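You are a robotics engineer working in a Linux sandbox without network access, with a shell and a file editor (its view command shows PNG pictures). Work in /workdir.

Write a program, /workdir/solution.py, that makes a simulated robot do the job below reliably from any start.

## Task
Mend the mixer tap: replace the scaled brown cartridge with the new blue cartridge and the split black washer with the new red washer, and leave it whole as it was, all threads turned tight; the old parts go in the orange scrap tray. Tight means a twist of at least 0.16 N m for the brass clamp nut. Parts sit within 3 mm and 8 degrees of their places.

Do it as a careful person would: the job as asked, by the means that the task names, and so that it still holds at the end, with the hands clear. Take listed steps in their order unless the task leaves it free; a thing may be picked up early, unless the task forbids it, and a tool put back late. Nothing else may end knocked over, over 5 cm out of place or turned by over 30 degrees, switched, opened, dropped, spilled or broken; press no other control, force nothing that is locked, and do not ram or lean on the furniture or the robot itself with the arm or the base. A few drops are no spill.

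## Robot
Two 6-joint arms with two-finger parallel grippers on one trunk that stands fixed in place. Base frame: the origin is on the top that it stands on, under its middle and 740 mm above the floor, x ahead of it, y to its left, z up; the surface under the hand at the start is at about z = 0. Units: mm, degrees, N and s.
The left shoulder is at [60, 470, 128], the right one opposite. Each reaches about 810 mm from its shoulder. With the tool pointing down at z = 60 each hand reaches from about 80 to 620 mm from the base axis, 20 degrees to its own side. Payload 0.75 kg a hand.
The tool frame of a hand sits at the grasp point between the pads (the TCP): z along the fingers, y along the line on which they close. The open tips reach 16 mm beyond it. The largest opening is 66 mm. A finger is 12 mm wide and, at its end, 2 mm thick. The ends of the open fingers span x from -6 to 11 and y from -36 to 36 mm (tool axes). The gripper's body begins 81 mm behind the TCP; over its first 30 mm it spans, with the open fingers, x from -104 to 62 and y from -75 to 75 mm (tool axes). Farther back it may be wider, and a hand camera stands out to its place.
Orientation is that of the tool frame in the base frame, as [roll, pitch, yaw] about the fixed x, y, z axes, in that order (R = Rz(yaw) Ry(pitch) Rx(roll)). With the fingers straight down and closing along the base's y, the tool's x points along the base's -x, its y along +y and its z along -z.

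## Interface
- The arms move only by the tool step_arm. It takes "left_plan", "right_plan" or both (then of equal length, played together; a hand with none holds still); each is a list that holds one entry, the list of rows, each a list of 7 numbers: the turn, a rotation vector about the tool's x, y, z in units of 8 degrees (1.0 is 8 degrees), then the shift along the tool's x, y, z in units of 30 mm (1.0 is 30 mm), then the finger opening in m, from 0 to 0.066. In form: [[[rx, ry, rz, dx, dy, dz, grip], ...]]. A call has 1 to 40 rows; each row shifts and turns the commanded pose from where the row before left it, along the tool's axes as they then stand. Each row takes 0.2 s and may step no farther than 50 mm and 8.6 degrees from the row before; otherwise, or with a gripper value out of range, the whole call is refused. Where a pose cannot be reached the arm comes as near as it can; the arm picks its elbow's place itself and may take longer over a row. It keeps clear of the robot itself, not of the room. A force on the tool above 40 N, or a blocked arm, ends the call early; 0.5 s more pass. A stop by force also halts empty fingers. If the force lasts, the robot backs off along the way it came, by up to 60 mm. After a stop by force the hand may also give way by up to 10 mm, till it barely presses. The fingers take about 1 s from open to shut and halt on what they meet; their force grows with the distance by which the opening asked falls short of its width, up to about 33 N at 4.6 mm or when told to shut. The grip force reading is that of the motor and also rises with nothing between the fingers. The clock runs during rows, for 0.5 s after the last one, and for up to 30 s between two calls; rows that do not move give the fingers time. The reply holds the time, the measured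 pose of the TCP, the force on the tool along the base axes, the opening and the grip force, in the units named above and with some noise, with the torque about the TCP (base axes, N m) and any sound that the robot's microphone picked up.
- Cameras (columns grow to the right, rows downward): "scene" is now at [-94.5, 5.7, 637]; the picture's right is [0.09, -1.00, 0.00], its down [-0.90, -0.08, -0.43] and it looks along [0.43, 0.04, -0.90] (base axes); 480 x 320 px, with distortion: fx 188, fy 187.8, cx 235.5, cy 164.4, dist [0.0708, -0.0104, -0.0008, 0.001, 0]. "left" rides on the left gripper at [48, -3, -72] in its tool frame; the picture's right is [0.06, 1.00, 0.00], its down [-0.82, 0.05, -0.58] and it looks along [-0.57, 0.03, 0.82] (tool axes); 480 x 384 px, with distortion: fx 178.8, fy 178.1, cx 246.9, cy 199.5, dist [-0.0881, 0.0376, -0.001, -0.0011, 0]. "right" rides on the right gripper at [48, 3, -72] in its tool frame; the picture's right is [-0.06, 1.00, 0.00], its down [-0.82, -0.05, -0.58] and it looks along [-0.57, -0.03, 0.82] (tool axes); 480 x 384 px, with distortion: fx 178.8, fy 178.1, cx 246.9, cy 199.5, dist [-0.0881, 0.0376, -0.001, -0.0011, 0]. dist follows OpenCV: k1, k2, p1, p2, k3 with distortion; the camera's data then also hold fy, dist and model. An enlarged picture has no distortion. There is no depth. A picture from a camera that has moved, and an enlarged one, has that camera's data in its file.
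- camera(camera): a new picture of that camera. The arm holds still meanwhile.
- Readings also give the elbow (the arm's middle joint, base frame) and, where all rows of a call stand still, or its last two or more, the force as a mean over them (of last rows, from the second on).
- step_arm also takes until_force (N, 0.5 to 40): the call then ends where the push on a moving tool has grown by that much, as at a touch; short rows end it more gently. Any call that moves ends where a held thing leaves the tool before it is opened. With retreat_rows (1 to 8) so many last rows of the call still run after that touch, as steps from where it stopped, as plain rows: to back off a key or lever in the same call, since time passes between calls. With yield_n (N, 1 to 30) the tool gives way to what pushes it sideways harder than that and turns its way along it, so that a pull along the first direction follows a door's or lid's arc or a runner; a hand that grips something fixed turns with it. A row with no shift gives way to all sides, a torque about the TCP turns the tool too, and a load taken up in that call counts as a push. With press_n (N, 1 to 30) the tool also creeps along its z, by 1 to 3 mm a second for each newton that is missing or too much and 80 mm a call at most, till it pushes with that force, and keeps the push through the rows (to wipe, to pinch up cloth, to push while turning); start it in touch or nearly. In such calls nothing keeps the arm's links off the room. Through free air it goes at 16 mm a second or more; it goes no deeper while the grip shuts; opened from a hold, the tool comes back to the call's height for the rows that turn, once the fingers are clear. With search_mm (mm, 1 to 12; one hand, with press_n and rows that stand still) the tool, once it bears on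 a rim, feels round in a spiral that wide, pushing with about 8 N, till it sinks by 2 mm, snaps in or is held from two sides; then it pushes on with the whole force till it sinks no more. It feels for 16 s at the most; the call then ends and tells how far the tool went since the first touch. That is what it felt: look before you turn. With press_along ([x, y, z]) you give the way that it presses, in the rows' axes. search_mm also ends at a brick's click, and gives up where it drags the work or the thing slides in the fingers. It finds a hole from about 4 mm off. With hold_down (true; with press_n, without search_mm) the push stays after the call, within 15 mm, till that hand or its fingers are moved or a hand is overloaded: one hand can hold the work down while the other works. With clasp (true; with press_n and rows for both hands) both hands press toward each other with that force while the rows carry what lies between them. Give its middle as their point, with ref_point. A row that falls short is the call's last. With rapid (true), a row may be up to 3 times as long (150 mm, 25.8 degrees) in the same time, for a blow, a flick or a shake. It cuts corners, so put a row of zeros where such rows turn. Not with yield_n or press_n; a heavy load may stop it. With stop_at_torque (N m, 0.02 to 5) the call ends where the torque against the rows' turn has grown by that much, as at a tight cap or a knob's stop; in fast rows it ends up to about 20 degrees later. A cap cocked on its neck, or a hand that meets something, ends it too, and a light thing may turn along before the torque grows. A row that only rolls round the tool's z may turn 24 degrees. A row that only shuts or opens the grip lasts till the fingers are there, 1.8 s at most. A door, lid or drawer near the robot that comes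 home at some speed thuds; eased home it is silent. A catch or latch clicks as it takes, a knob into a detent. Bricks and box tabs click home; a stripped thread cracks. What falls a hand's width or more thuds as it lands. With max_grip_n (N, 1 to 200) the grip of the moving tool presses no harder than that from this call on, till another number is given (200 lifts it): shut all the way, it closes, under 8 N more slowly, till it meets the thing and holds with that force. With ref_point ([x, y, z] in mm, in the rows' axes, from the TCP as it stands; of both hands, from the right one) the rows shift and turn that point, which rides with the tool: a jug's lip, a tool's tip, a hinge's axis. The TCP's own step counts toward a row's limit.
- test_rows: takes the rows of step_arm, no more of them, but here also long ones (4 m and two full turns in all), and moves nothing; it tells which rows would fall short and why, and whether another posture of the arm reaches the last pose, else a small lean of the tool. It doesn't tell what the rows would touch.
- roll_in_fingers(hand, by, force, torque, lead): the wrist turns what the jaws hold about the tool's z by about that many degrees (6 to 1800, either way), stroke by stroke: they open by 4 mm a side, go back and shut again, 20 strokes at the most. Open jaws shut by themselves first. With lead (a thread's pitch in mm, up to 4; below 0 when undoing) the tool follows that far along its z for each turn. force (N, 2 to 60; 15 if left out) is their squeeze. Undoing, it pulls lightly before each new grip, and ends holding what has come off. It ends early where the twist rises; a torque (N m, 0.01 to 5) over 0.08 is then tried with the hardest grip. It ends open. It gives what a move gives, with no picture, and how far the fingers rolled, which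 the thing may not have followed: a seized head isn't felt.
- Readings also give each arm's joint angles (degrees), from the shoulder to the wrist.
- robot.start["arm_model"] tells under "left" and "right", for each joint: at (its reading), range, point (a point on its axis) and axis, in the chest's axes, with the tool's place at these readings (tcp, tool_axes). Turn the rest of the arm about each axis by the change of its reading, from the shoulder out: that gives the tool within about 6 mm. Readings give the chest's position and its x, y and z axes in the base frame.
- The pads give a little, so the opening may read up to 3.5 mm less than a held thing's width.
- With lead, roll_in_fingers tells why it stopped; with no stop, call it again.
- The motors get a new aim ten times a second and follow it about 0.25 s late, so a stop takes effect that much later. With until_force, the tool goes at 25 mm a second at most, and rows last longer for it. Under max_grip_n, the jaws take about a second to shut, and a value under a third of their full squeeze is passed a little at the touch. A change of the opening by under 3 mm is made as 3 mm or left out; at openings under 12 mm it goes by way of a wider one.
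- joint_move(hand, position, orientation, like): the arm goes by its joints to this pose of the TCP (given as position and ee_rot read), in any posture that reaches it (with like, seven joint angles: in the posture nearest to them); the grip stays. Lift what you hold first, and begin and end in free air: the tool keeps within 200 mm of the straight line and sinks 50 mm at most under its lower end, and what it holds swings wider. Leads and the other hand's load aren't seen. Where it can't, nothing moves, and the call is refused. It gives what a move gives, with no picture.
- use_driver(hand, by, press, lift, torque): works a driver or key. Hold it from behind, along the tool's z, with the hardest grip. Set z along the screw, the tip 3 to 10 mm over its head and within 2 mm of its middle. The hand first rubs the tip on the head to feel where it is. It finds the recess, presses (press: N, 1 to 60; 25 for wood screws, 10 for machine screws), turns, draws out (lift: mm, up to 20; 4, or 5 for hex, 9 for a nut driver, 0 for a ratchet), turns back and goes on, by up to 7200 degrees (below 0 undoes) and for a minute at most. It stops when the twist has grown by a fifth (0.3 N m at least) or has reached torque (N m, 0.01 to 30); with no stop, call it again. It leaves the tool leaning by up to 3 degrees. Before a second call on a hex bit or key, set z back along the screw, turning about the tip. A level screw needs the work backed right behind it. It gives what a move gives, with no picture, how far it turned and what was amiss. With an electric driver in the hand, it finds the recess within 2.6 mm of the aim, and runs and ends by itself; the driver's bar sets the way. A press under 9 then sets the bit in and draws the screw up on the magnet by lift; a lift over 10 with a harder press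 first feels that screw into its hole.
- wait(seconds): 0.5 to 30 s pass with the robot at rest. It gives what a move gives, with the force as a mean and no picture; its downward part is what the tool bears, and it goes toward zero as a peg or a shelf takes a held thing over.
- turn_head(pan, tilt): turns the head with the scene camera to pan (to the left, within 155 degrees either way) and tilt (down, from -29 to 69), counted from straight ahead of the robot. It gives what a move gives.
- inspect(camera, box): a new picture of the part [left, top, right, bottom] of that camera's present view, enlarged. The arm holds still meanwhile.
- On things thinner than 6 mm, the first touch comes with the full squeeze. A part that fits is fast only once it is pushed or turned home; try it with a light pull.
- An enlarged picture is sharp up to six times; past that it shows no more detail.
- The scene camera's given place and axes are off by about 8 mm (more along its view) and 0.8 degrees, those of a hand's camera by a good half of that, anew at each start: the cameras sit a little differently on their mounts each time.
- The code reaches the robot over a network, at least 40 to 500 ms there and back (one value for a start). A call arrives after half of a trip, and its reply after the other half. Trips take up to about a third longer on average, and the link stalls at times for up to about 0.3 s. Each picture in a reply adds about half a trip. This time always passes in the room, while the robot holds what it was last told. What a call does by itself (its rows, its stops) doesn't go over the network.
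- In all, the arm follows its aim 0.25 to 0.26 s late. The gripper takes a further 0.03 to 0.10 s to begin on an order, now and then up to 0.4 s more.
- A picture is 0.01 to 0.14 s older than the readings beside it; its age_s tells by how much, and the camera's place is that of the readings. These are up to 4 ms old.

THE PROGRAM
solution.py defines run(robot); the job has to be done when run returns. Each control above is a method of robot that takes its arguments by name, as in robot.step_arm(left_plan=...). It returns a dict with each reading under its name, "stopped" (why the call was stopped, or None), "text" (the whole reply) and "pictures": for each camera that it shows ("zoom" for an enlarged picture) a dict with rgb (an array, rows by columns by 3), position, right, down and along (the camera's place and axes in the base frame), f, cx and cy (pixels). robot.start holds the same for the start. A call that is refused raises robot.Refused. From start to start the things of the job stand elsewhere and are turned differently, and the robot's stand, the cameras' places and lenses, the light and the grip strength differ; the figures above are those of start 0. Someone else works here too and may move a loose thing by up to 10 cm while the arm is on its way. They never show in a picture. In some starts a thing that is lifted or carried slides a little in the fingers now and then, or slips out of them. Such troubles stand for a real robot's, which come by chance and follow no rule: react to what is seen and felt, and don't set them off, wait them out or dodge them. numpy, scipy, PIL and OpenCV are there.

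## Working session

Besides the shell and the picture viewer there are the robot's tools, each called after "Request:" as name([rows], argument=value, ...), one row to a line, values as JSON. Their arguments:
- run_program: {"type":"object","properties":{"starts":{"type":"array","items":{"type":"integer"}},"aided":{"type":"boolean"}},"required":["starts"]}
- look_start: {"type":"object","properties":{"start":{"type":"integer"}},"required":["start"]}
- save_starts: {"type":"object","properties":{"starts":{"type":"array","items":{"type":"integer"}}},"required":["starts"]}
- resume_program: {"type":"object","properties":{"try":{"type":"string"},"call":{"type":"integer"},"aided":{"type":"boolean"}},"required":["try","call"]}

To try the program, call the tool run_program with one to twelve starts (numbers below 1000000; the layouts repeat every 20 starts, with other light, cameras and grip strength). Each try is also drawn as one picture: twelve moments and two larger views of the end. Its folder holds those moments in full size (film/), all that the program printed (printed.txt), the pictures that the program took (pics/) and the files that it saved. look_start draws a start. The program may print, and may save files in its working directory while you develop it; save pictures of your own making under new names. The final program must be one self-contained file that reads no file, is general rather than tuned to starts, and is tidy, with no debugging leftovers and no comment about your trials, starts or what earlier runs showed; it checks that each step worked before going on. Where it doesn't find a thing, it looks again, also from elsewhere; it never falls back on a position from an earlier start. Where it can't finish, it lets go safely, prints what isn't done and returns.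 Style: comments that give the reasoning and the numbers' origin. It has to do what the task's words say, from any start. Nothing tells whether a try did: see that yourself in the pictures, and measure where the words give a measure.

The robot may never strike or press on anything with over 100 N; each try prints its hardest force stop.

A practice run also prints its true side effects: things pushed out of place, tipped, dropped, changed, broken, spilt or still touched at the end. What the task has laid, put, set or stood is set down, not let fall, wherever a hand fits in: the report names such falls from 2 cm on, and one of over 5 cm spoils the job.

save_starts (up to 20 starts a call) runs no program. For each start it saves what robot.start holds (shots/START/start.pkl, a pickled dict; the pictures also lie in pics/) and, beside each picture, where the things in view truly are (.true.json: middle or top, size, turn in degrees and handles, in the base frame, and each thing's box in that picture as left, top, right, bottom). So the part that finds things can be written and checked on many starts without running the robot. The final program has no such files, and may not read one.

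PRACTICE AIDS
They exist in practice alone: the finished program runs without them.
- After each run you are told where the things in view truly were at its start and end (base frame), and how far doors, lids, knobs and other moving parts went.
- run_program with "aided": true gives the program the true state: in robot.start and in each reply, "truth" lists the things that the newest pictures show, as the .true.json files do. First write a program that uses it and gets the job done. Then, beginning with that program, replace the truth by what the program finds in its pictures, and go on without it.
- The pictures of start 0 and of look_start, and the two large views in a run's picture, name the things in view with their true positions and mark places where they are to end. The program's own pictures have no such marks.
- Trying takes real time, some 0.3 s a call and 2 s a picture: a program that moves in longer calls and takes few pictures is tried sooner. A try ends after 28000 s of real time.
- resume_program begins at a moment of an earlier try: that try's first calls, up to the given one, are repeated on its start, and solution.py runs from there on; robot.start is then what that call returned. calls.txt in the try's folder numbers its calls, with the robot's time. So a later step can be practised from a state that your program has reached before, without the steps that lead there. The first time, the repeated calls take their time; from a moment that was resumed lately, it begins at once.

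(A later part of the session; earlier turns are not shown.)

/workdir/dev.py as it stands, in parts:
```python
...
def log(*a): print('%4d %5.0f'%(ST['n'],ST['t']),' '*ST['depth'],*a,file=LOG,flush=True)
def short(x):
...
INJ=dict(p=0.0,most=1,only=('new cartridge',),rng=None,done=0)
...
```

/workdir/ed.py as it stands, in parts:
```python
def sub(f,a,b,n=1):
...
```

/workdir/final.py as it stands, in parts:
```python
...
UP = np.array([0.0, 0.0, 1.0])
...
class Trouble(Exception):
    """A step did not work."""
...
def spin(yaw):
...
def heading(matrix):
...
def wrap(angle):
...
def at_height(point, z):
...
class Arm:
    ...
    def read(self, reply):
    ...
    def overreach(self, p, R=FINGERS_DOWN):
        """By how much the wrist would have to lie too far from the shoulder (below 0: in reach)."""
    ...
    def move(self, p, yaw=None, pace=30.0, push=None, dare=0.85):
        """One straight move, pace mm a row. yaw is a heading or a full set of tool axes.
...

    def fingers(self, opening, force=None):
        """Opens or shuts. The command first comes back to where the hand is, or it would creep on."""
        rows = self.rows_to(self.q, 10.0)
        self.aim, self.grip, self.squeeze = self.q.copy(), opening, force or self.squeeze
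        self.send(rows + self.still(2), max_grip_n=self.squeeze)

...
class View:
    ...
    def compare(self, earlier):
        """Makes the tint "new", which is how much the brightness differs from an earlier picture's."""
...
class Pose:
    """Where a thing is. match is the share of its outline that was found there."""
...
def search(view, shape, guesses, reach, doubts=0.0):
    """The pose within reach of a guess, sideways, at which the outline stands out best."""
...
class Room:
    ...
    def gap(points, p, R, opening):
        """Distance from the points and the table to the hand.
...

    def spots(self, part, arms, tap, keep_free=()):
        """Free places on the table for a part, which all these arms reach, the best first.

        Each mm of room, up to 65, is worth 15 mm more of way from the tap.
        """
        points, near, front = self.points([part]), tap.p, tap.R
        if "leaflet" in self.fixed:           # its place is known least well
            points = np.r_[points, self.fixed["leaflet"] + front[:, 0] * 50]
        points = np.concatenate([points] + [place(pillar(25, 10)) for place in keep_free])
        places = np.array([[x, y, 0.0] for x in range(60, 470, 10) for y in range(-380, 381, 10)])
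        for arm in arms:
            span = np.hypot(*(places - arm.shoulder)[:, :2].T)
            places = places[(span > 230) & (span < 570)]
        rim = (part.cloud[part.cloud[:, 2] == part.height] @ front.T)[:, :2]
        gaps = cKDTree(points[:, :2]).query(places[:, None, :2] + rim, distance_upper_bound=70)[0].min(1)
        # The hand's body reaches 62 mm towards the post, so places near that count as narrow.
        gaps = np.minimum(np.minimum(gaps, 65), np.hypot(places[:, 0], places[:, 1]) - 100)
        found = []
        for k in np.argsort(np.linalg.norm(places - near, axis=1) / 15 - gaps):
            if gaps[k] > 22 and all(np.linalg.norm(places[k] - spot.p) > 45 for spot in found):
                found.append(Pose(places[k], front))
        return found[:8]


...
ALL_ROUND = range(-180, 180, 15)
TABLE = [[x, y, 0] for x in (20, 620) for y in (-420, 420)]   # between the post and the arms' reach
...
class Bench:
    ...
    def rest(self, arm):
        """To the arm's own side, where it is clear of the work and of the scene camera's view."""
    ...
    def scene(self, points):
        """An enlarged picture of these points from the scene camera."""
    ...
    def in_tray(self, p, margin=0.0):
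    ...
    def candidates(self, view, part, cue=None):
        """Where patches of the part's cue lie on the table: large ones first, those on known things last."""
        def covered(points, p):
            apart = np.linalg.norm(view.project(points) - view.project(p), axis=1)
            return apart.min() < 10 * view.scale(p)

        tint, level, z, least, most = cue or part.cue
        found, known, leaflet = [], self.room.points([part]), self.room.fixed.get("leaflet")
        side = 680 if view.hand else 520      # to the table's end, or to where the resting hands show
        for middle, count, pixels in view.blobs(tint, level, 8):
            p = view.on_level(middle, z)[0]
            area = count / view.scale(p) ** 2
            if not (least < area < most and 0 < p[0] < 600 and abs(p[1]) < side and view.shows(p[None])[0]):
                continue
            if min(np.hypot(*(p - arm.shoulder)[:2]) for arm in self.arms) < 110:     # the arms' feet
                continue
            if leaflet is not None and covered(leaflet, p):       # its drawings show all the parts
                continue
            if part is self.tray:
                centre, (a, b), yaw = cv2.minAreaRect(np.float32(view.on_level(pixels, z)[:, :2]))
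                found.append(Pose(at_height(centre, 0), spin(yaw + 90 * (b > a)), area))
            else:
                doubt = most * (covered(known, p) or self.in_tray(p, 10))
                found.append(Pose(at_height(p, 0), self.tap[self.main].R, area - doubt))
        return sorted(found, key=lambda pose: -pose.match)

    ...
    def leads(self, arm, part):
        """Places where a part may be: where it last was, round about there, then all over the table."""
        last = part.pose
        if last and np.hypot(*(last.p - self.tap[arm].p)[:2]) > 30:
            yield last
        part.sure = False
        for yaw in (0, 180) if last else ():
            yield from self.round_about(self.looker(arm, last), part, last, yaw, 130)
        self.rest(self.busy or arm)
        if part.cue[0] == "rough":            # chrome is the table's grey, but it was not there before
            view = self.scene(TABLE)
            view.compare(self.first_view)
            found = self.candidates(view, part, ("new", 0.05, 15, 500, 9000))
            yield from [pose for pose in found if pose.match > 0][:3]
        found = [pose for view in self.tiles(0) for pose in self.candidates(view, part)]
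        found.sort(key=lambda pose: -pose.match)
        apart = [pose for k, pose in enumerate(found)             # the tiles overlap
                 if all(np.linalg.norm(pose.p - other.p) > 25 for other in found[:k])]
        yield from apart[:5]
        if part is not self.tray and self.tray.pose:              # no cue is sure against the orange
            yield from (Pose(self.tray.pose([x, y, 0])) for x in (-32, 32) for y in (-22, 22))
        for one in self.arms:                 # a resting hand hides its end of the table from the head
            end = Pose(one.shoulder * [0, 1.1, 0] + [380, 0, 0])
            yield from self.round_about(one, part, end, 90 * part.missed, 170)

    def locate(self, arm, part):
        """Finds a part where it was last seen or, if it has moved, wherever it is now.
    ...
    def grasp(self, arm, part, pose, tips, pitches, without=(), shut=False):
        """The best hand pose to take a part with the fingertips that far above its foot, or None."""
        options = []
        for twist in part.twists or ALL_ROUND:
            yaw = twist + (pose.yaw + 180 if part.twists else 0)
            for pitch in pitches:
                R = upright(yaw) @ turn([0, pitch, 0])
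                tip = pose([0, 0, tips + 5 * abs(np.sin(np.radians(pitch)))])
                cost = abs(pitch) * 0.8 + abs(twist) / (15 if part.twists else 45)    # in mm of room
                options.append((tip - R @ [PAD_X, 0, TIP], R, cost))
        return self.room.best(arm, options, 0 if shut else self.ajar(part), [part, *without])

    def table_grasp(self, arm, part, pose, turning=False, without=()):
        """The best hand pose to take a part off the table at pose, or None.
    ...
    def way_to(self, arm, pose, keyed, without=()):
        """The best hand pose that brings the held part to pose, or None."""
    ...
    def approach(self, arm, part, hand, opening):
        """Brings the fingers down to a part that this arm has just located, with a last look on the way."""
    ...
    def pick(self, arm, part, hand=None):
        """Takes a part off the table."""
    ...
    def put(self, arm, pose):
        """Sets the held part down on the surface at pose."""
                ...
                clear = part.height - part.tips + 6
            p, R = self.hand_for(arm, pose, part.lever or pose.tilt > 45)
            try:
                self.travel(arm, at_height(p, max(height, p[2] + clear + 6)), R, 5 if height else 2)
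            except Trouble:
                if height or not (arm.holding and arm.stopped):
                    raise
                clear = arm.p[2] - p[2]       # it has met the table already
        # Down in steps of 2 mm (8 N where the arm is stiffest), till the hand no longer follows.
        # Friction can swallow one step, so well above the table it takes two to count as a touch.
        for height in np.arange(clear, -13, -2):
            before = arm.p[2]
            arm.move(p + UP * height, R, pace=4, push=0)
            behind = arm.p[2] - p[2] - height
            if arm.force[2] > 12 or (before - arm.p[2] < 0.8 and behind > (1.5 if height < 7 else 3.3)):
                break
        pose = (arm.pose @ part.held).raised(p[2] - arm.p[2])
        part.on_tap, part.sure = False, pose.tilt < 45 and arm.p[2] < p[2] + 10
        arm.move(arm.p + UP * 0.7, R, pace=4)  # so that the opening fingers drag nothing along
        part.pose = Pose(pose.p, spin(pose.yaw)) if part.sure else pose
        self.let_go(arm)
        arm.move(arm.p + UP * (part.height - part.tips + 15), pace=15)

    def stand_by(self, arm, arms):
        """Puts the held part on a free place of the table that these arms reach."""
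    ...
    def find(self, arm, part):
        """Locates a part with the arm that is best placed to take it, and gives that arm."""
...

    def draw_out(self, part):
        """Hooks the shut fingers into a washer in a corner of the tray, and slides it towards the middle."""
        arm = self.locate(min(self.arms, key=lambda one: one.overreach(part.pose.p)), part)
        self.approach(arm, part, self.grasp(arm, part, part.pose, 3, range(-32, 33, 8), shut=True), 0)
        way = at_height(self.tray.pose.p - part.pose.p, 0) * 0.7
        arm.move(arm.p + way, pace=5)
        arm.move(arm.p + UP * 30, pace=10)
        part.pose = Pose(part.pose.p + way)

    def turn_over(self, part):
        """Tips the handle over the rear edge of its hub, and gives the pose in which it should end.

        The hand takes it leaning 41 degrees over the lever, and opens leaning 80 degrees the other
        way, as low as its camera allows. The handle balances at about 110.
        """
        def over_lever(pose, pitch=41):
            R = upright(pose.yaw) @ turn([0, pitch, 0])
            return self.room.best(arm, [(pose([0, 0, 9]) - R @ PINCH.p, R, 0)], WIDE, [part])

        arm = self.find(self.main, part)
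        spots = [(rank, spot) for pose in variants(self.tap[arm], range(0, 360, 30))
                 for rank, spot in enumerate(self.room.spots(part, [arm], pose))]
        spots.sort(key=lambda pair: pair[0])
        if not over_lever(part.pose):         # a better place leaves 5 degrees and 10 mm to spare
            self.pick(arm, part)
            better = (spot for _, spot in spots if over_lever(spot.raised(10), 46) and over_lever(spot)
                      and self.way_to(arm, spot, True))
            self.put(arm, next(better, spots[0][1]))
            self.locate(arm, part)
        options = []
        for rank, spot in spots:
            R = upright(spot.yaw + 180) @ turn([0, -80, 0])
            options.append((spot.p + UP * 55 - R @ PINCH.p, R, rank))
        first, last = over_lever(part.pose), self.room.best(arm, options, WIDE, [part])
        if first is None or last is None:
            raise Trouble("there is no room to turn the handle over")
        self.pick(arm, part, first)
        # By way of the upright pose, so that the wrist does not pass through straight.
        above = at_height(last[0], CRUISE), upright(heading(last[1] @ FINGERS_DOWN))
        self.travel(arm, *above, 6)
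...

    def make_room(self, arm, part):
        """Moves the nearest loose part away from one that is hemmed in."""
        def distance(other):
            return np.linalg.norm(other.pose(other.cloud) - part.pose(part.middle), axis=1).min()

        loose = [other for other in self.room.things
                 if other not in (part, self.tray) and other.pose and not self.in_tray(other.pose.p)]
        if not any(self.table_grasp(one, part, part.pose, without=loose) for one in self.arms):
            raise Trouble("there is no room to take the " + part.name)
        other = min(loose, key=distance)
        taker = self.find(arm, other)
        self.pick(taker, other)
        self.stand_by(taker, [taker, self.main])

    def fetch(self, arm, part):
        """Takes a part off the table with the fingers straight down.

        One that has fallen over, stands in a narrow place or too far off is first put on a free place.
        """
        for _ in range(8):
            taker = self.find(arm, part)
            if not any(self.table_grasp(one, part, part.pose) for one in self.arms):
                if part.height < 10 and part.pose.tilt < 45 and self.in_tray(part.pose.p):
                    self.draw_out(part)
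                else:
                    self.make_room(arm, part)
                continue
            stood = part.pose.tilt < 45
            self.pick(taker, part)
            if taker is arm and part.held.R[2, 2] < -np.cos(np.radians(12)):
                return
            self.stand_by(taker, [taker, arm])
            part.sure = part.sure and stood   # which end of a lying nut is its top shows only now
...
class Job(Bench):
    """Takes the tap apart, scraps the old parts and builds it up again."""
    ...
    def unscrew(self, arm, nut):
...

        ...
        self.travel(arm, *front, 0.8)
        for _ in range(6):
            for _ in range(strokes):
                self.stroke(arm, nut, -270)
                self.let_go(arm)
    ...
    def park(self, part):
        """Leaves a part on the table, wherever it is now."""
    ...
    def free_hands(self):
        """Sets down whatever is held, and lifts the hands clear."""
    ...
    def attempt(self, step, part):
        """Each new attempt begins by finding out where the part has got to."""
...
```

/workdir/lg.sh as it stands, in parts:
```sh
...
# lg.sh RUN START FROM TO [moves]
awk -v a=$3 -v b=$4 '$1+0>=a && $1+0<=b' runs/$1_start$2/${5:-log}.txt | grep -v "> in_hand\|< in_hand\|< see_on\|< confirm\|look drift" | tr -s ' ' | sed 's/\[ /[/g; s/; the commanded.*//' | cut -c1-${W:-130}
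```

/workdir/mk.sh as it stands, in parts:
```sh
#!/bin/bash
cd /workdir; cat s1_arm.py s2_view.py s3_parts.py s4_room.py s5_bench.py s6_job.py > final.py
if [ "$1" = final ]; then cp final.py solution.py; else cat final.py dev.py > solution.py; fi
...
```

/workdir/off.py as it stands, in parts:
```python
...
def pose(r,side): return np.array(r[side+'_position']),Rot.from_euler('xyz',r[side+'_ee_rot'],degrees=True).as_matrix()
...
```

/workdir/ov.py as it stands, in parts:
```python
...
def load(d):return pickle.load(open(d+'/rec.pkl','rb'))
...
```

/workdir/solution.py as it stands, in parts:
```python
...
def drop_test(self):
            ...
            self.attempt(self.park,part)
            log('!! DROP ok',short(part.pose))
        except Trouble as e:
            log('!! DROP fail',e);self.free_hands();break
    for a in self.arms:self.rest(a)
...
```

View /tmp/m.png

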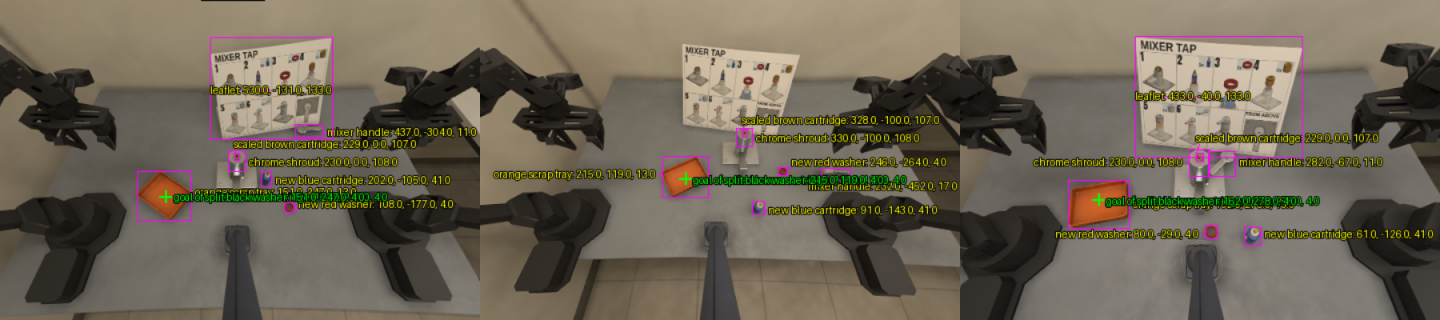

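```bash
cd /workdir && mkdir -p old/v064 && cp s[1-6]_*.py old/v064/ && python3 - <<'E'
from ed import sub
sub('s5_bench.py','''        if part.cue[0] == "rough":            # chrome is the table's grey, but it was not there before
            view = self.scene(TABLE)
            view.compare(self.first_view)
            found = self.candidates(view, part, ("new", 0.05, 15, 500, 9000))
            yield from [pose for pose in found if pose.match > 0][:3]
''','''        if part is not self.tray:             # even what is as grey as the table was not there before
            view = self.scene(TABLE)
            view.compare(self.first_view)
            found = self.candidates(view, part, ("new", 0.05, 15, 500, 9000))
            yield from [pose for pose in found if pose.match > 0][:3]
''')
sub('s5_bench.py','''            if leaflet is not None and covered(leaflet, p):       # its drawings show all the parts
                continue
''','''            if leaflet is not None and tint != "new" and covered(leaflet, p):     # it pictures all the parts
                continue
''')
sub('s5_bench.py','''        for twist in part.twists or ALL_ROUND:
''','''        for twist in part.twists if part.twists and not shut else ALL_ROUND:
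''')
sub('s5_bench.py','''        # Down in steps of 2 mm (8 N where the arm is stiffest), till the hand no longer follows.
        # Friction can swallow one step, so well above the table it takes two to count as a touch.
        for height in np.arange(clear, -13, -2):
            before = arm.p[2]
            arm.move(p + UP * height, R, pace=4, push=0)
            behind = arm.p[2] - p[2] - height
            if arm.force[2] > 12 or (before - arm.p[2] < 0.8 and behind > (1.5 if height < 7 else 3.3)):
                break
''','''        arm.touch_down(p, R, clear)
''')
sub('s1_arm.py','''    def fingers(self''','''    def touch_down(self, p, R, clear):
        """From clear above p down in steps of 2 mm (8 N at the stiffest), till the hand no longer follows.

        Friction can swallow one step, so well above p it takes two to count as a touch.
        """
        for height in np.arange(clear, -13, -2):
            before = self.p[2]
            self.move(p + UP * height, R, pace=4, push=0)
            behind = self.p[2] - p[2] - height
            if self.force[2] > 12 or (before - self.p[2] < 0.8 and behind > (1.5 if height < 7 else 3.3)):
                return

    def fingers(self''')
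s=open('s5_bench.py').read()
a=s.index('    def draw_out(');b=s.index('    def turn_over(');c=s.index('    def make_room(');d=s.index('    def fetch(')
turn_over=s[b:c].replace('arm = self.find(self.main, part)','arm = self.get_at(self.main, part)')
new='''    def draw_out(self, part):
        """Slides a flat part out of a corner: the shut fingers hook into a washer, or bear on the handle."""
        arm = self.locate(min(self.arms, key=lambda one: one.overreach(part.pose.p)), part)
        tips = part.height + 6 if part.lever else 3
        self.approach(arm, part, self.grasp(arm, part, part.pose, tips, range(-32, 33, 8), shut=True), 0)
        way = self.room.way_out(part, arm)
        if part.lever:
            arm.touch_down(arm.p - UP * 6, arm.R, 4)
        arm.move(arm.p + way, pace=5, push=4 if part.lever else None)
        arm.move(arm.p + UP * 30, pace=10)
        part.pose = Pose(part.pose.p + way, part.pose.R)

    def make_room(self, arm, part):
        """Moves the nearest loose part away from one that is hemmed in, or else draws that one out."""
        def distance(other):
            return np.linalg.norm(other.pose(other.cloud) - part.pose(part.middle), axis=1).min()

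        loose = [other for other in self.room.things
                 if other not in (part, self.tray) and other.pose and not self.in_tray(other.pose.p)]
        if any(self.table_grasp(one, part, part.pose, without=loose) for one in self.arms):
            other = min(loose, key=distance)
            taker = self.find(arm, other)
            self.pick(taker, other)
            self.stand_by(taker, [taker, self.main])
        elif part.height < 25 and part.pose.tilt < 45:
            self.draw_out(part)
        else:
            raise Trouble("there is no room to take the " + part.name)

    def get_at(self, arm, part):
        """Locates a part, makes room for the hand if need be, and gives the arm that is to take it."""
        for _ in range(4):
            taker = self.find(arm, part)
            if any(self.table_grasp(one, part, part.pose) for one in self.arms):
                return taker
            self.make_room(arm, part)
        raise Trouble("the %s stays hemmed in" % part.name)

'''
s=s[:a]+new+turn_over+s[d:]
open('s5_bench.py','w').write(s)
sub('s5_bench.py','''        for _ in range(8):
            taker = self.find(arm, part)
            if not any(self.table_grasp(one, part, part.pose) for one in self.arms):
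                if part.height < 10 and part.pose.tilt < 45 and self.in_tray(part.pose.p):
                    self.draw_out(part)
                else:
                    self.make_room(arm, part)
                continue
''','''        for _ in range(6):
            taker = self.get_at(arm, part)
''')
sub('s4_room.py','''    def spots(self''','''    def way_out(self, part, arm):
        """The shift of 50 mm along which a part, and the shut hand on it, gain most room."""
        points = self.points([part])
        tree = cKDTree(points)

        def room(way):
            return (sum(tree.query(part.pose(part.cloud) + way * share)[0].min() for share in (0.3, 0.6, 1))
                    + 3 * min(self.gap(points, arm.p + way, arm.R, 0), 5))

        return max((spin(yaw)[:, 0] * 50 for yaw in ALL_ROUND), key=room)

    def spots(self''')
E
cat > dev7.py <<'E'


def corner_test(self):
    self.attempt(self.survey,None)
    rng=INJ['rng'];arm=self.main
    self.attempt(self.park,self.handle)
    part=self.handle
    L=self.room.fixed['leaflet'];foot=L[:31];along=(foot[-1]-foot[0]);along/=np.linalg.norm(along);front=np.cross(along,UP);front*=-np.sign(front[0])
    for k in range(2):
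        try:
            self.attempt(lambda p:(self.park(p),self.fetch(arm,p)),part)
            # set it down 60 mm before the leaflet, then push it against the foot with the shut fingers
            opts=[Pose(at_height(f+front*75,0),spin(np.degrees(np.arctan2(along[1],along[0]))+y)) for f in foot[3:-3] for y in (0,180)]
            rng.shuffle(opts)
            pts=self.room.points([part,'leaflet'])
            opts=[o for o in opts if cKDTree(pts).query(o(part.cloud))[0].min()>25 and self.way_to(arm,o,True)]
            if not opts:log('!! no place');self.free_hands();break
            self.put(arm,opts[0])
            way_out=self.room.way_out;self.room.way_out=lambda *a:-front*52
            grasp=self.grasp
            def g(a,p,pose,*x,**kw):
                far=Pose(pose.p-front*52,pose.R);h=grasp(a,p,far,*x,**kw);return h and (h[0]+front*52,h[1])
            self.grasp=g
            try:self.draw_out(part)
            finally:self.room.way_out=way_out;self.grasp=grasp
            log('!! PUSHED',short(part.pose))
            part.pose=None;part.sure=False
            self.attempt(lambda p:(self.park(p),self.fetch(arm,p)),part)
            log('!! DROP ok')
            self.stand_by(arm,[arm])
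        except Trouble as e:
            log('!! DROP fail',e);self.free_hands();break
    for a in self.arms:self.rest(a)
Job.run=corner_test
E
./mk.sh; cat final.py dev.py dev7.py > solution.py; awk 'length>110' final.py
```

```text
(no output)
```

Request:
run_program(starts=[0,12,14,6], aided=true)

```text
start 0: the program ran to its end; ended at 404 s after 305 calls; force stops 0; side effects: none; picture: runs/065_start0/film.png
truly, at the start (base frame, mm): new blue cartridge middle [202.0, -143.0, 41.0], turned 46.0 degrees; new red washer middle [108.0, -177.0, 4.0], turned 168.0 degrees; chrome shroud middle [230.0, 0.0, 108.0], turned -90.0 degrees; mixer handle middle [199.0, 0.0, 145.0], turned -90.0 degrees; scrap tray top [151.0, 247.0, 4.0], turned -124.0 degrees; leaflet middle [530.0, -131.0, 133.0], turned -79.0 degrees; orange scrap tray middle [151.0, 247.0, 13.0], turned -124.0 degrees
truly, at the end (base frame, mm): new blue cartridge middle [202.0, -143.0, 41.0], turned 46.0 degrees; new red washer middle [108.0, -177.0, 4.0], turned 168.0 degrees; chrome shroud middle [230.0, 0.0, 108.0], turned -90.0 degrees; mixer handle middle [228.0, -237.0, 11.0], turned -90.0 degrees; scaled brown cartridge middle [229.0, 0.0, 107.0], turned -90.0 degrees; scrap tray top [151.0, 247.0, 4.0], turned -124.0 degrees; orange scrap tray middle [151.0, 247.0, 13.0], turned -124.0 degrees; leaflet middle [530.0, -131.0, 133.0], turned -79.0 degrees

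start 12: the program ran to its end; ended at 379 s after 293 calls; force stops 0; side effects: none; picture: runs/065_start12/film.png
truly, at the start (base frame, mm): new blue cartridge middle [61.0, -126.0, 41.0], turned -164.0 degrees; new red washer middle [80.0, -29.0, 4.0], turned 107.0 degrees; chrome shroud middle [230.0, 0.0, 108.0], turned -90.0 degrees; mixer handle middle [199.0, 0.0, 145.0], turned -90.0 degrees; scrap tray top [162.0, 278.0, 4.0], turned -80.0 degrees; leaflet middle [433.0, -40.0, 133.0], turned -99.0 degrees; orange scrap tray middle [162.0, 278.0, 13.0], turned -80.0 degrees
truly, at the end (base frame, mm): new blue cartridge middle [61.0, -126.0, 41.0], turned -164.0 degrees; new red washer middle [80.0, -29.0, 4.0], turned 107.0 degrees; chrome shroud middle [230.0, 0.0, 108.0], turned -90.0 degrees; mixer handle middle [143.0, -222.0, 11.0], turned -90.0 degrees; scaled brown cartridge middle [229.0, 0.0, 107.0], turned -90.0 degrees; scrap tray top [162.0, 278.0, 4.0], turned -80.0 degrees; orange scrap tray middle [162.0, 278.0, 13.0], turned -80.0 degrees; leaflet middle [433.0, -40.0, 133.0], turned -99.0 degrees

start 14: the program ran to its end; ended at 135 s after 88 calls; force stops 0; side effects: none; picture: runs/065_start14/film.png
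truly, at the start (base frame, mm): new blue cartridge middle [234.0, -266.0, 41.0], turned 173.0 degrees; new red washer middle [269.0, -368.0, 4.0], turned -87.0 degrees; chrome shroud middle [230.0, -100.0, 108.0], turned -90.0 degrees; mixer handle middle [199.0, -100.0, 145.0], turned -90.0 degrees; scrap tray top [112.0, 204.0, 4.0], turned -67.0 degrees; leaflet middle [428.0, -218.0, 133.0], turned -86.0 degrees
truly, at the end (base frame, mm): new blue cartridge middle [234.0, -266.0, 41.0], turned 173.0 degrees; new red washer middle [269.0, -368.0, 4.0], turned -87.0 degrees; chrome shroud middle [230.0, -100.0, 108.0], turned -90.0 degrees; mixer handle middle [62.0, -203.0, 11.0], turned -92.0 degrees; scaled brown cartridge middle [228.0, -100.0, 107.0], turned -90.0 degrees; scrap tray top [112.0, 204.0, 4.0], turned -67.0 degrees; orange scrap tray middle [112.0, 204.0, 13.0], turned -67.0 degrees; leaflet middle [428.0, -218.0, 133.0], turned -86.0 degrees

start 6: the program ran to its end; ended at 353 s after 281 calls; force stops 0; side effects: none; picture: runs/065_start6/film.png
truly, at the start (base frame, mm): new blue cartridge middle [141.0, -213.0, 41.0], turned 115.0 degrees; new red washer middle [216.0, -268.0, 4.0], turned -72.0 degrees; chrome shroud middle [180.0, -50.0, 108.0], turned -90.0 degrees; mixer handle middle [149.0, -50.0, 145.0], turned -90.0 degrees; scrap tray top [147.0, 260.0, 4.0], turned -95.0 degrees; leaflet middle [459.0, -134.0, 133.0], turned -72.0 degrees; orange scrap tray middle [147.0, 260.0, 13.0], turned -95.0 degrees
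truly, at the end (base frame, mm): new blue cartridge middle [141.0, -213.0, 41.0], turned 115.0 degrees; new red washer middle [216.0, -268.0, 4.0], turned -72.0 degrees; chrome shroud middle [180.0, -50.0, 108.0], turned -90.0 degrees; mixer handle middle [262.0, -367.0, 11.0], turned -91.0 degrees; scaled brown cartridge middle [179.0, -50.0, 107.0], turned -90.0 degrees; scrap tray top [147.0, 260.0, 4.0], turned -95.0 degrees; orange scrap tray middle [147.0, 260.0, 13.0], turned -95.0 degrees; leaflet middle [459.0, -134.0, 133.0], turned -72.0 degrees
```

```bash
cd /workdir && for s in 0 12 6 14; do echo == $s; awk '$1>70' runs/065_start$s/log.txt | grep "!!\|> turn_over\|STOP\|Traceback\|T mixer.* 1[0-9]\.0\] \|> draw_out\|> make_room\|< confirm" | tr -s ' ' | sed 's/\[ /[/g; s/mixer handle//; s/Trouble//; s/ t0.0//; s/\.0,/,/g; s/ \[[-0-9.]*, [0-9.]*\]$//; s/!! //; s/< confirm/c/' | awk '{$2="";print}' | cut -c1-52 | paste -sd'|' | tr -s ' ' | cut -c1-1600; done
```

```text
== 0
74 c P[312.7 -169.0 -0.8] y166 m1.00|77 c P[312.5 -168.7 -0.7] y166 m1.00|86 T [282, -156, 11.0] y -103.0 t 0|102 > draw_out handle|105 T [386, -249, 11.0] y -170.0 t 0|106 c P[392.0 -280.9 -0.6] y101 m1.00|118 PUSHED P[444.1 -271.4 -2.1] y100 m0.00|122 T [430, -238, 11.0] y -170.0 t 0|130 c P[435.8 -270.7 -0.4] y101 m1.00|133 c P[435.8 -269.6 -0.8] y101 m1.00|133 > make_room r handle|133 > draw_out handle|135 c P[435.9 -269.6 -0.9] y101 m1.00|150 T [420, -241, 11.0] y -172.0 t 0|151 c P[424.9 -273.0 -0.8] y99 m1.00|161 T [420, -242, 11.0] y -172.0 t 0|162 DROP ok|180 T [229, -235, 11.0] y -90.0 t 0|181 c P[260.3 -240.4 -0.7] y-179 m1.00|208 > draw_out handle|211 T [351, -53, 11.0] y -170.0 t 0|212 c P[357.6 -86.0 -1.2] y100 m1.00|229 PUSHED P[410.1 -76.4 -2.9] y100 m0.00|233 T [392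, -42, 11.0] y -168.0 t 0|252 c P[399.2 -75.1 -1.2] y102 m1.00|255 c P[399.9 -74.0 -1.2] y102 m1.00|255 > make_room r handle|255 > draw_out handle|257 c P[399.9 -74.0 -1.1] y102 m1.00|274 T [359, -76, 11.0] y -168.0 t 0|275 c P[366.9 -108.0 -0.9] y102 m1.00|287 T [360, -76, 11.0] y -167.0 t 0|288 DROP ok
== 12
77 T [141, -228, 11.0] y -88.0 t 0|93 > draw_out handle|96 T [252, -180, 11.0] y -7.0 t 0|97 c P[262.4 -156.9 -0.2] y-97 m1.00|112 PUSHED P[316.5 -161.8 2.6] y-97 m0.00|116 T [292, -180, 11.0] y -8.0 t 0|122 c P[301.3 -157.1 -0.6] y-98 m1.00|125 c P[302.5 -157.1 -0.4] y-98 m1.00|125 > make_room r handle|125 > draw_out handle|127 c P[302.5 -157.1 -0.3] y-98 m1.00|144 T [250, -178, 11.0] y 0.0 t 0|145 c P[257.3 -155.4 -0.6] y-90 m1.00|158 DROP ok|176 T [143, -222, 11.0] y -89.0 t 0|177 c P[181.6 -229.4 -0.3] y-179 m1.00|189 T [143, -223, 11.0] y -89.0 t 0|205 > draw_out handle|208 T [242, -206, 11.0] y -8.0 t 0|209 c P[253.5 -183.1 -0.4] y-98 m1.00|223 PUSHED P[308.0 -187.7 2.4] y-98 m0.00|227 T [285, -210, 11.0] y -8.0 t 0|235 c P[294.6 -187.6 -0.2] y-99 m1.00|240 c P[295.4 -187.2 0.0] y-99 m1.00|240 > make_room r handle|240 > draw_out handle|243 c P[295.6 -187.4 0.1] y-99 m1.00|260 T [242, -197, 11.0] y -4.0 t 0|261 c P[251.6 -174.5 -0.4] y-94 m1.00|276 T [243, -197, 11.0] y -5.0 t 0|277 DROP ok
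== 6
90 > draw_out handle|93 T [332, -295, 11.0] y 18.0 t 0|94 c P[322.5 -269.8 0.1] y-72 m1.00|108 PUSHED P[372.4 -256.8 -1.5] y-72 m0.00|112 T [376, -279, 11.0] y 17.0 t 0|120 c P[365.8 -252.3 0.1] y-73 m1.00|123 c P[366.6 -253.4 0.1] y-73 m1.00|123 > make_room r handle|123 > draw_out handle|125 c P[366.5 -253.5 0.3] y-73 m1.00|146 T [336, -290, 11.0] y 20.0 t 0|147 c P[325.0 -264.6 0.0] y-70 m1.00|158 DROP ok|175 T [261, -368, 11.0] y -90.0 t 0|176 c P[288.5 -368.2 0.3] y180 m1.00|186 T [260, -368, 11.0] y -89.0 t 0|200 > draw_out handle|203 T [341, -321, 11.0] y 17.0 t 0|204 c P[331.8 -294.2 -0.1] y-73 m1.00|219 PUSHED P[381.8 -281.8 -1.4] y-73 m0.00|223 T [388, -302, 11.0] y 16.0 t 0|231 c P[378.0 -274.3 0.4] y-74 m1.00|234 c P[378.7 -275.5 0.1] y-74 m1.00|234 > make_room r handle|234 > draw_out handle|236 c P[378.6 -275.5 -0.1] y-74 m1.00|253 T [349, -309, 11.0] y 26.0 t 0|254 c P[334.8 -284.3 0.2] y-65 m1.00|264 T [347, -309, 11.0] y 27.0 t 0|265 DROP ok
== 14
72 no place
```

```bash
cd /workdir && mkdir -p old/v065 && cp s[1-6]_*.py old/v065/ && python3 - <<'E'
import pickle,glob,numpy as np,re
from final import heading,wrap
for d in sorted(glob.glob('runs/061_start*')+glob.glob('runs/055_start*')+glob.glob('runs/053_start*')):
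    R=pickle.load(open(d+'/rec.pkl','rb'))
    def ys(pat):return [round(float(wrap(heading(r['pose']['R'])+180)),1) for r in R if re.search(pat,r['path'])]
    h0=ys('park:handle/take_off:handle/see_seated')
    if not ys('fit_handle.*is_home'):continue
    print(d[5:],'h0',h0[:1],'old',ys('see_seated:old cart')[:1],'at19',ys('^fit_cartridge:new cartridge$'),'seat',ys('^fit_cartridge:new cartridge/see_on_tap')[1:],'stem',ys('^fit_handle:handle/see_on_tap')[-1:],'home',ys('fit_handle.*is_home')[-1:])
E
```

```text
053_start230 h0 [-0.5] old [-0.5] at19 [-0.6] seat [-0.7] stem [-0.7] home [-0.5]
053_start236 h0 [-0.6] old [-0.8] at19 [-0.6] seat [-0.7] stem [-0.9] home [-0.2]
053_start237 h0 [-0.0] old [-0.1] at19 [-0.3] seat [-3.2] stem [-3.2] home [-3.0]
053_start238 h0 [-0.5] old [0.1] at19 [-1.7] seat [-0.0] stem [-0.5] home [-0.6]
053_start239 h0 [-0.8] old [-1.6] at19 [-1.3] seat [-1.2] stem [-1.1] home [-1.2]
053_start240 h0 [-0.1] old [-0.5] at19 [1.2] seat [-0.7] stem [-0.2] home [-0.0]
053_start241 h0 [-0.5] old [-2.4] at19 [-0.3] seat [-0.6] stem [-0.9] home [-1.1]
053_start242 h0 [0.2] old [0.0] at19 [0.1] seat [-2.0] stem [-2.1] home [-1.6]
053_start243 h0 [0.2] old [-1.0] at19 [1.6] seat [-0.0] stem [-0.0] home [-0.0]
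053_start244 h0 [0.3] old [1.4] at19 [0.1] seat [1.3] stem [0.8] home [0.8]
053_start245 h0 [0.1] old [1.7] at19 [1.4] seat [-0.9] stem [-0.7] home [1.0]
053_start246 h0 [0.1] old [0.7] at19 [-0.8] seat [-1.1] stem [-0.1] home [0.2]
055_start239 h0 [-0.7] old [-1.8] at19 [-1.0] seat [-1.8] stem [-2.0] home [-2.2]
055_start247 h0 [-0.3] old [0.1] at19 [-0.3] seat [0.4] stem [0.6] home [0.1]
055_start248 h0 [0.3] old [-0.3] at19 [-2.1] seat [2.0] stem [3.1] home [3.4]
055_start249 h0 [-0.6] old [-0.5] at19 [-2.5] seat [-1.7] stem [-2.2] home [-2.3]
055_start250 h0 [-0.4] old [-0.1] at19 [-0.5] seat [-0.4] stem [-0.5] home [0.3]
055_start252 h0 [-0.2] old [1.3] at19 [-0.4] seat [-0.7] stem [-0.5] home [-0.8]
055_start253 h0 [-0.8] old [-1.8] at19 [-0.7] seat [-3.1] stem [-3.1] home [-3.3]
055_start254 h0 [-0.2] old [-0.6] at19 [-0.2] seat [-1.2] stem [-0.6] home [-0.6]
055_start255 h0 [-0.1] old [-0.4] at19 [-0.0] seat [-0.6] stem [-0.3] home [1.6]
055_start256 h0 [0.0] old [-1.7] at19 [1.0] seat [-0.6] stem [-0.6] home [-0.4]
055_start257 h0 [-0.0] old [-0.9] at19 [0.5] seat [-1.3] stem [-2.3] home [-0.8]
061_start258 h0 [0.3] old [-0.8] at19 [0.8] seat [0.5] stem [0.2] home [0.1]
061_start259 h0 [-0.2] old [0.2] at19 [-0.4] seat [-0.3] stem [-0.5] home [-0.6]
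061_start261 h0 [-0.7] old [-1.8] at19 [-0.2] seat [-1.1] stem [-2.3] home [-0.2]
061_start262 h0 [-0.4] old [-1.9] at19 [-1.3] seat [-3.4] stem [-3.9] home [-4.0]
061_start263 h0 [-0.1] old [-0.8] at19 [4.5] seat [0.4] stem [1.4] home [4.4]
061_start264 h0 [0.1] old [1.3] at19 [-0.2] seat [0.5] stem [0.6] home [0.7]
061_start265 h0 [-0.4] old [0.3] at19 [-0.1] seat [-0.5] stem [-0.5] home [-0.6]
061_start266 h0 [0.0] old [0.7] at19 [3.1] seat [-0.4] stem [0.2] home [0.3]
061_start267 h0 [-0.3] old [-0.5] at19 [0.1] seat [-0.0, -0.8] stem [0.0] home [-0.0]
061_start268 h0 [0.0] old [-1.7] at19 [0.7] seat [-0.1] stem [-0.2] home [0.3]
061_start269 h0 [-0.7] old [-1.2] at19 [-0.9] seat [-1.2] stem [-1.9] home [-1.6]
```

```bash
cd /workdir && ./mk.sh final && wc -l solution.py && awk 'length>110' solution.py | head && diff solution.py final.py && echo same; cat mk.sh; sed -n 1,140p solution.py
```

```text
1955 solution.py
same
#!/bin/bash
cd /workdir; cat s1_arm.py s2_view.py s3_parts.py s4_room.py s5_bench.py s6_job.py > final.py
if [ "$1" = final ]; then cp final.py solution.py; else cat final.py dev.py > solution.py; fi
python3 -m py_compile solution.py && python3 -m pyflakes final.py 2>/dev/null; true
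"""Mends the mixer tap with a new cartridge and a new washer, and scraps the old ones.

Handle, shroud and clamp nut come off and wait on the table; the old washer and cartridge go in
the tray; then the new cartridge and washer go in, and nut, shroud and handle back on.
The fits forgive about 1.5 mm, but the hand is some mm from where its motors read it. So each
part is measured with the camera of the hand that takes it, again once it is in the fingers, and
once more when it has been let go.

Where the numbers come from: those of the hand, its camera, the rows of step_arm and the forces of
push fits are from the robot's description. The sizes of the parts are those of this make of tap,
measured in enlarged pictures; play and stiffness of the joints are those of this make of arm,
measured against its own readings. Where anything stands is found anew by looking.
"""
import cv2
import numpy as np
from scipy.ndimage import map_coordinates
from scipy.optimize import least_squares
from scipy.spatial import cKDTree
from scipy.spatial.transform import Rotation

# Lengths are in mm, angles in degrees, forces in N and torques in N m throughout.
UP = np.array([0.0, 0.0, 1.0])
FINGERS_DOWN = np.diag([-1.0, 1.0, -1.0])
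TIP = 16.0                                    # the fingertips reach this far beyond the TCP
PAD_X = 3.2                                   # the middle of the fingertips along the tool's x
WIDE = 66.0                                   # largest opening
CRUISE = 205.0                                # at this height of the TCP a held part clears the tap
FIRM = 200                                    # this limit on the grip force lifts it


class Trouble(Exception):
    """A step did not work."""


class Unclear(Trouble):
    """The picture does not show how a part lies in the fingers."""


def turn(vector):
    return Rotation.from_rotvec(vector, degrees=True).as_matrix()


def angles(matrix):
    return Rotation.from_matrix(matrix).as_rotvec(degrees=True)


def spin(yaw):
    return turn(UP * yaw)


def upright(yaw):
    """Tool axes with the fingers straight down, turned by yaw about the vertical."""
    return spin(yaw) @ FINGERS_DOWN


def heading(matrix):
    return np.degrees(np.arctan2(matrix[1, 0] - matrix[0, 1], matrix[0, 0] + matrix[1, 1]))


def wrap(angle):
    return (angle + 180.0) % 360.0 - 180.0


def at_height(point, z):
    return np.array([point[0], point[1], z], float)


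# ---------------------------------------------------------------------------------------------
# The arms
# ---------------------------------------------------------------------------------------------

class Arm:
    """One arm, steered in joint space so that its friction and softness can be allowed for.

    Places are kept as the motors read them, which is repeatable to about 0.5 mm. The axes of the
    hand are corrected by `skew` (offsets of the three wrist joints) and the camera's seat on the
    hand by `eye_R` and `eye_p`; all are measured with the hand camera before the work begins.
    """

    JOINTS = [0, 1, 3, 4, 5, 6]               # the readings list a seventh joint that never moves
    PLAY = np.array([0.2, 0.78, 0.28, 0.17, 0.22, 0.25])   # by which friction makes a joint trail
    STIFFNESS = np.array([43.0, 265.0, 227.0, 10.0, 37.0, 10.0])   # of the joints, N m per radian
    NEAR_ENOUGH = np.array([0.03, 0.03, 0.04, 0.1, 0.1, 0.15])     # about 0.3 mm at the fingertips
    HAND = 200.0                              # from the wrist to the TCP
    STRETCH = 597.0                           # shoulder to wrist; the arm is straight at 606
    # The joints' ranges less a margin; the wrist also stays bent, as it locks up when straight.
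    LEAST, MOST = np.array([[-168, -98, 8, -100, 15, -168], [168, 65, 172, 100, 120, 168]])

    def __init__(self, robot, side):
        self.robot, self.side = robot, side
        start = robot.start
        model, chest = start["arm_model"][side], np.array(start["chest position"])
        self.model_q = np.array(model["at"])[self.JOINTS]
        self.points = np.array(model["point"])[self.JOINTS] + chest
        self.axes = np.array(model["axis"])[self.JOINTS]
        self.axes /= np.linalg.norm(self.axes, axis=1)[:, None]
        self.model_p = np.array(model["tcp"]) + chest
        self.model_R = Rotation.from_matrix(np.array(model["tool_axes"]).T).as_matrix()
        self.shoulder = self.points[1]
        self.way = self.axes[0][2]            # the left arm counts its turns the other way round
        self.skew = np.zeros(6)
        self.snapped = False                  # set when a push fit is heard to snap home
        self.read(start)
        self.aim = self.q.copy()              # the joint command, as far as it can be known
        self.grip, self.squeeze = WIDE, FIRM
        self.holding = None
        self.lens = start["pictures"][side]
        self.lens_R = self.read_R.T @ camera_axes(self.lens)
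        self.lens_p = np.array([47.4, -2.7 * np.sign(self.shoulder[1]), -71.3])   # in the tool frame
        # Pictures and readings place the hand up to 1 mm apart, always the same way.
        self.lens_shift = np.array(self.lens["position"]) - self.read_R @ self.lens_p - self.p
        self.eye_R, self.eye_p = self.lens_R, self.lens_p

    def chain(self, q):
        """TCP, tool axes and Jacobian (per degree) at the joint readings q."""
        R, shift, axes, points = np.eye(3), np.zeros(3), [], []
        for step, axis, point in zip(turn(self.axes * (q - self.model_q)[:, None]),
                                     self.axes, self.points):
            axes.append(R @ axis)
            points.append(R @ point + shift)
            shift = shift + R @ (point - step @ point)
            R = R @ step
        p, axes = R @ self.model_p + shift, np.array(axes)
        return p, R @ self.model_R, np.r_[np.radians(np.cross(axes, p - np.array(points))).T, axes.T]

    def joints_for(self, p, R, q, skew):
        for _ in range(40):
            here, _, jacobian = self.chain(q)
            error = np.r_[p - here, angles(R @ self.chain(q + skew)[1].T)]
            if np.abs(error).max() < 0.005:
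                break
            step = np.linalg.solve(jacobian, error)
            q = q + step * min(1.0, 15.0 / np.abs(step).max())
        return np.r_[q[:5], wrap(q[5])]

    def note_pose(self, p, read_R, rough_q):
        self.p, self.read_R = p, read_R
        self.q = self.joints_for(p, read_R, rough_q, 0.0)
        self.R = self.chain(self.q + self.skew)[1]
        self.pose = Pose(p, self.R)
```

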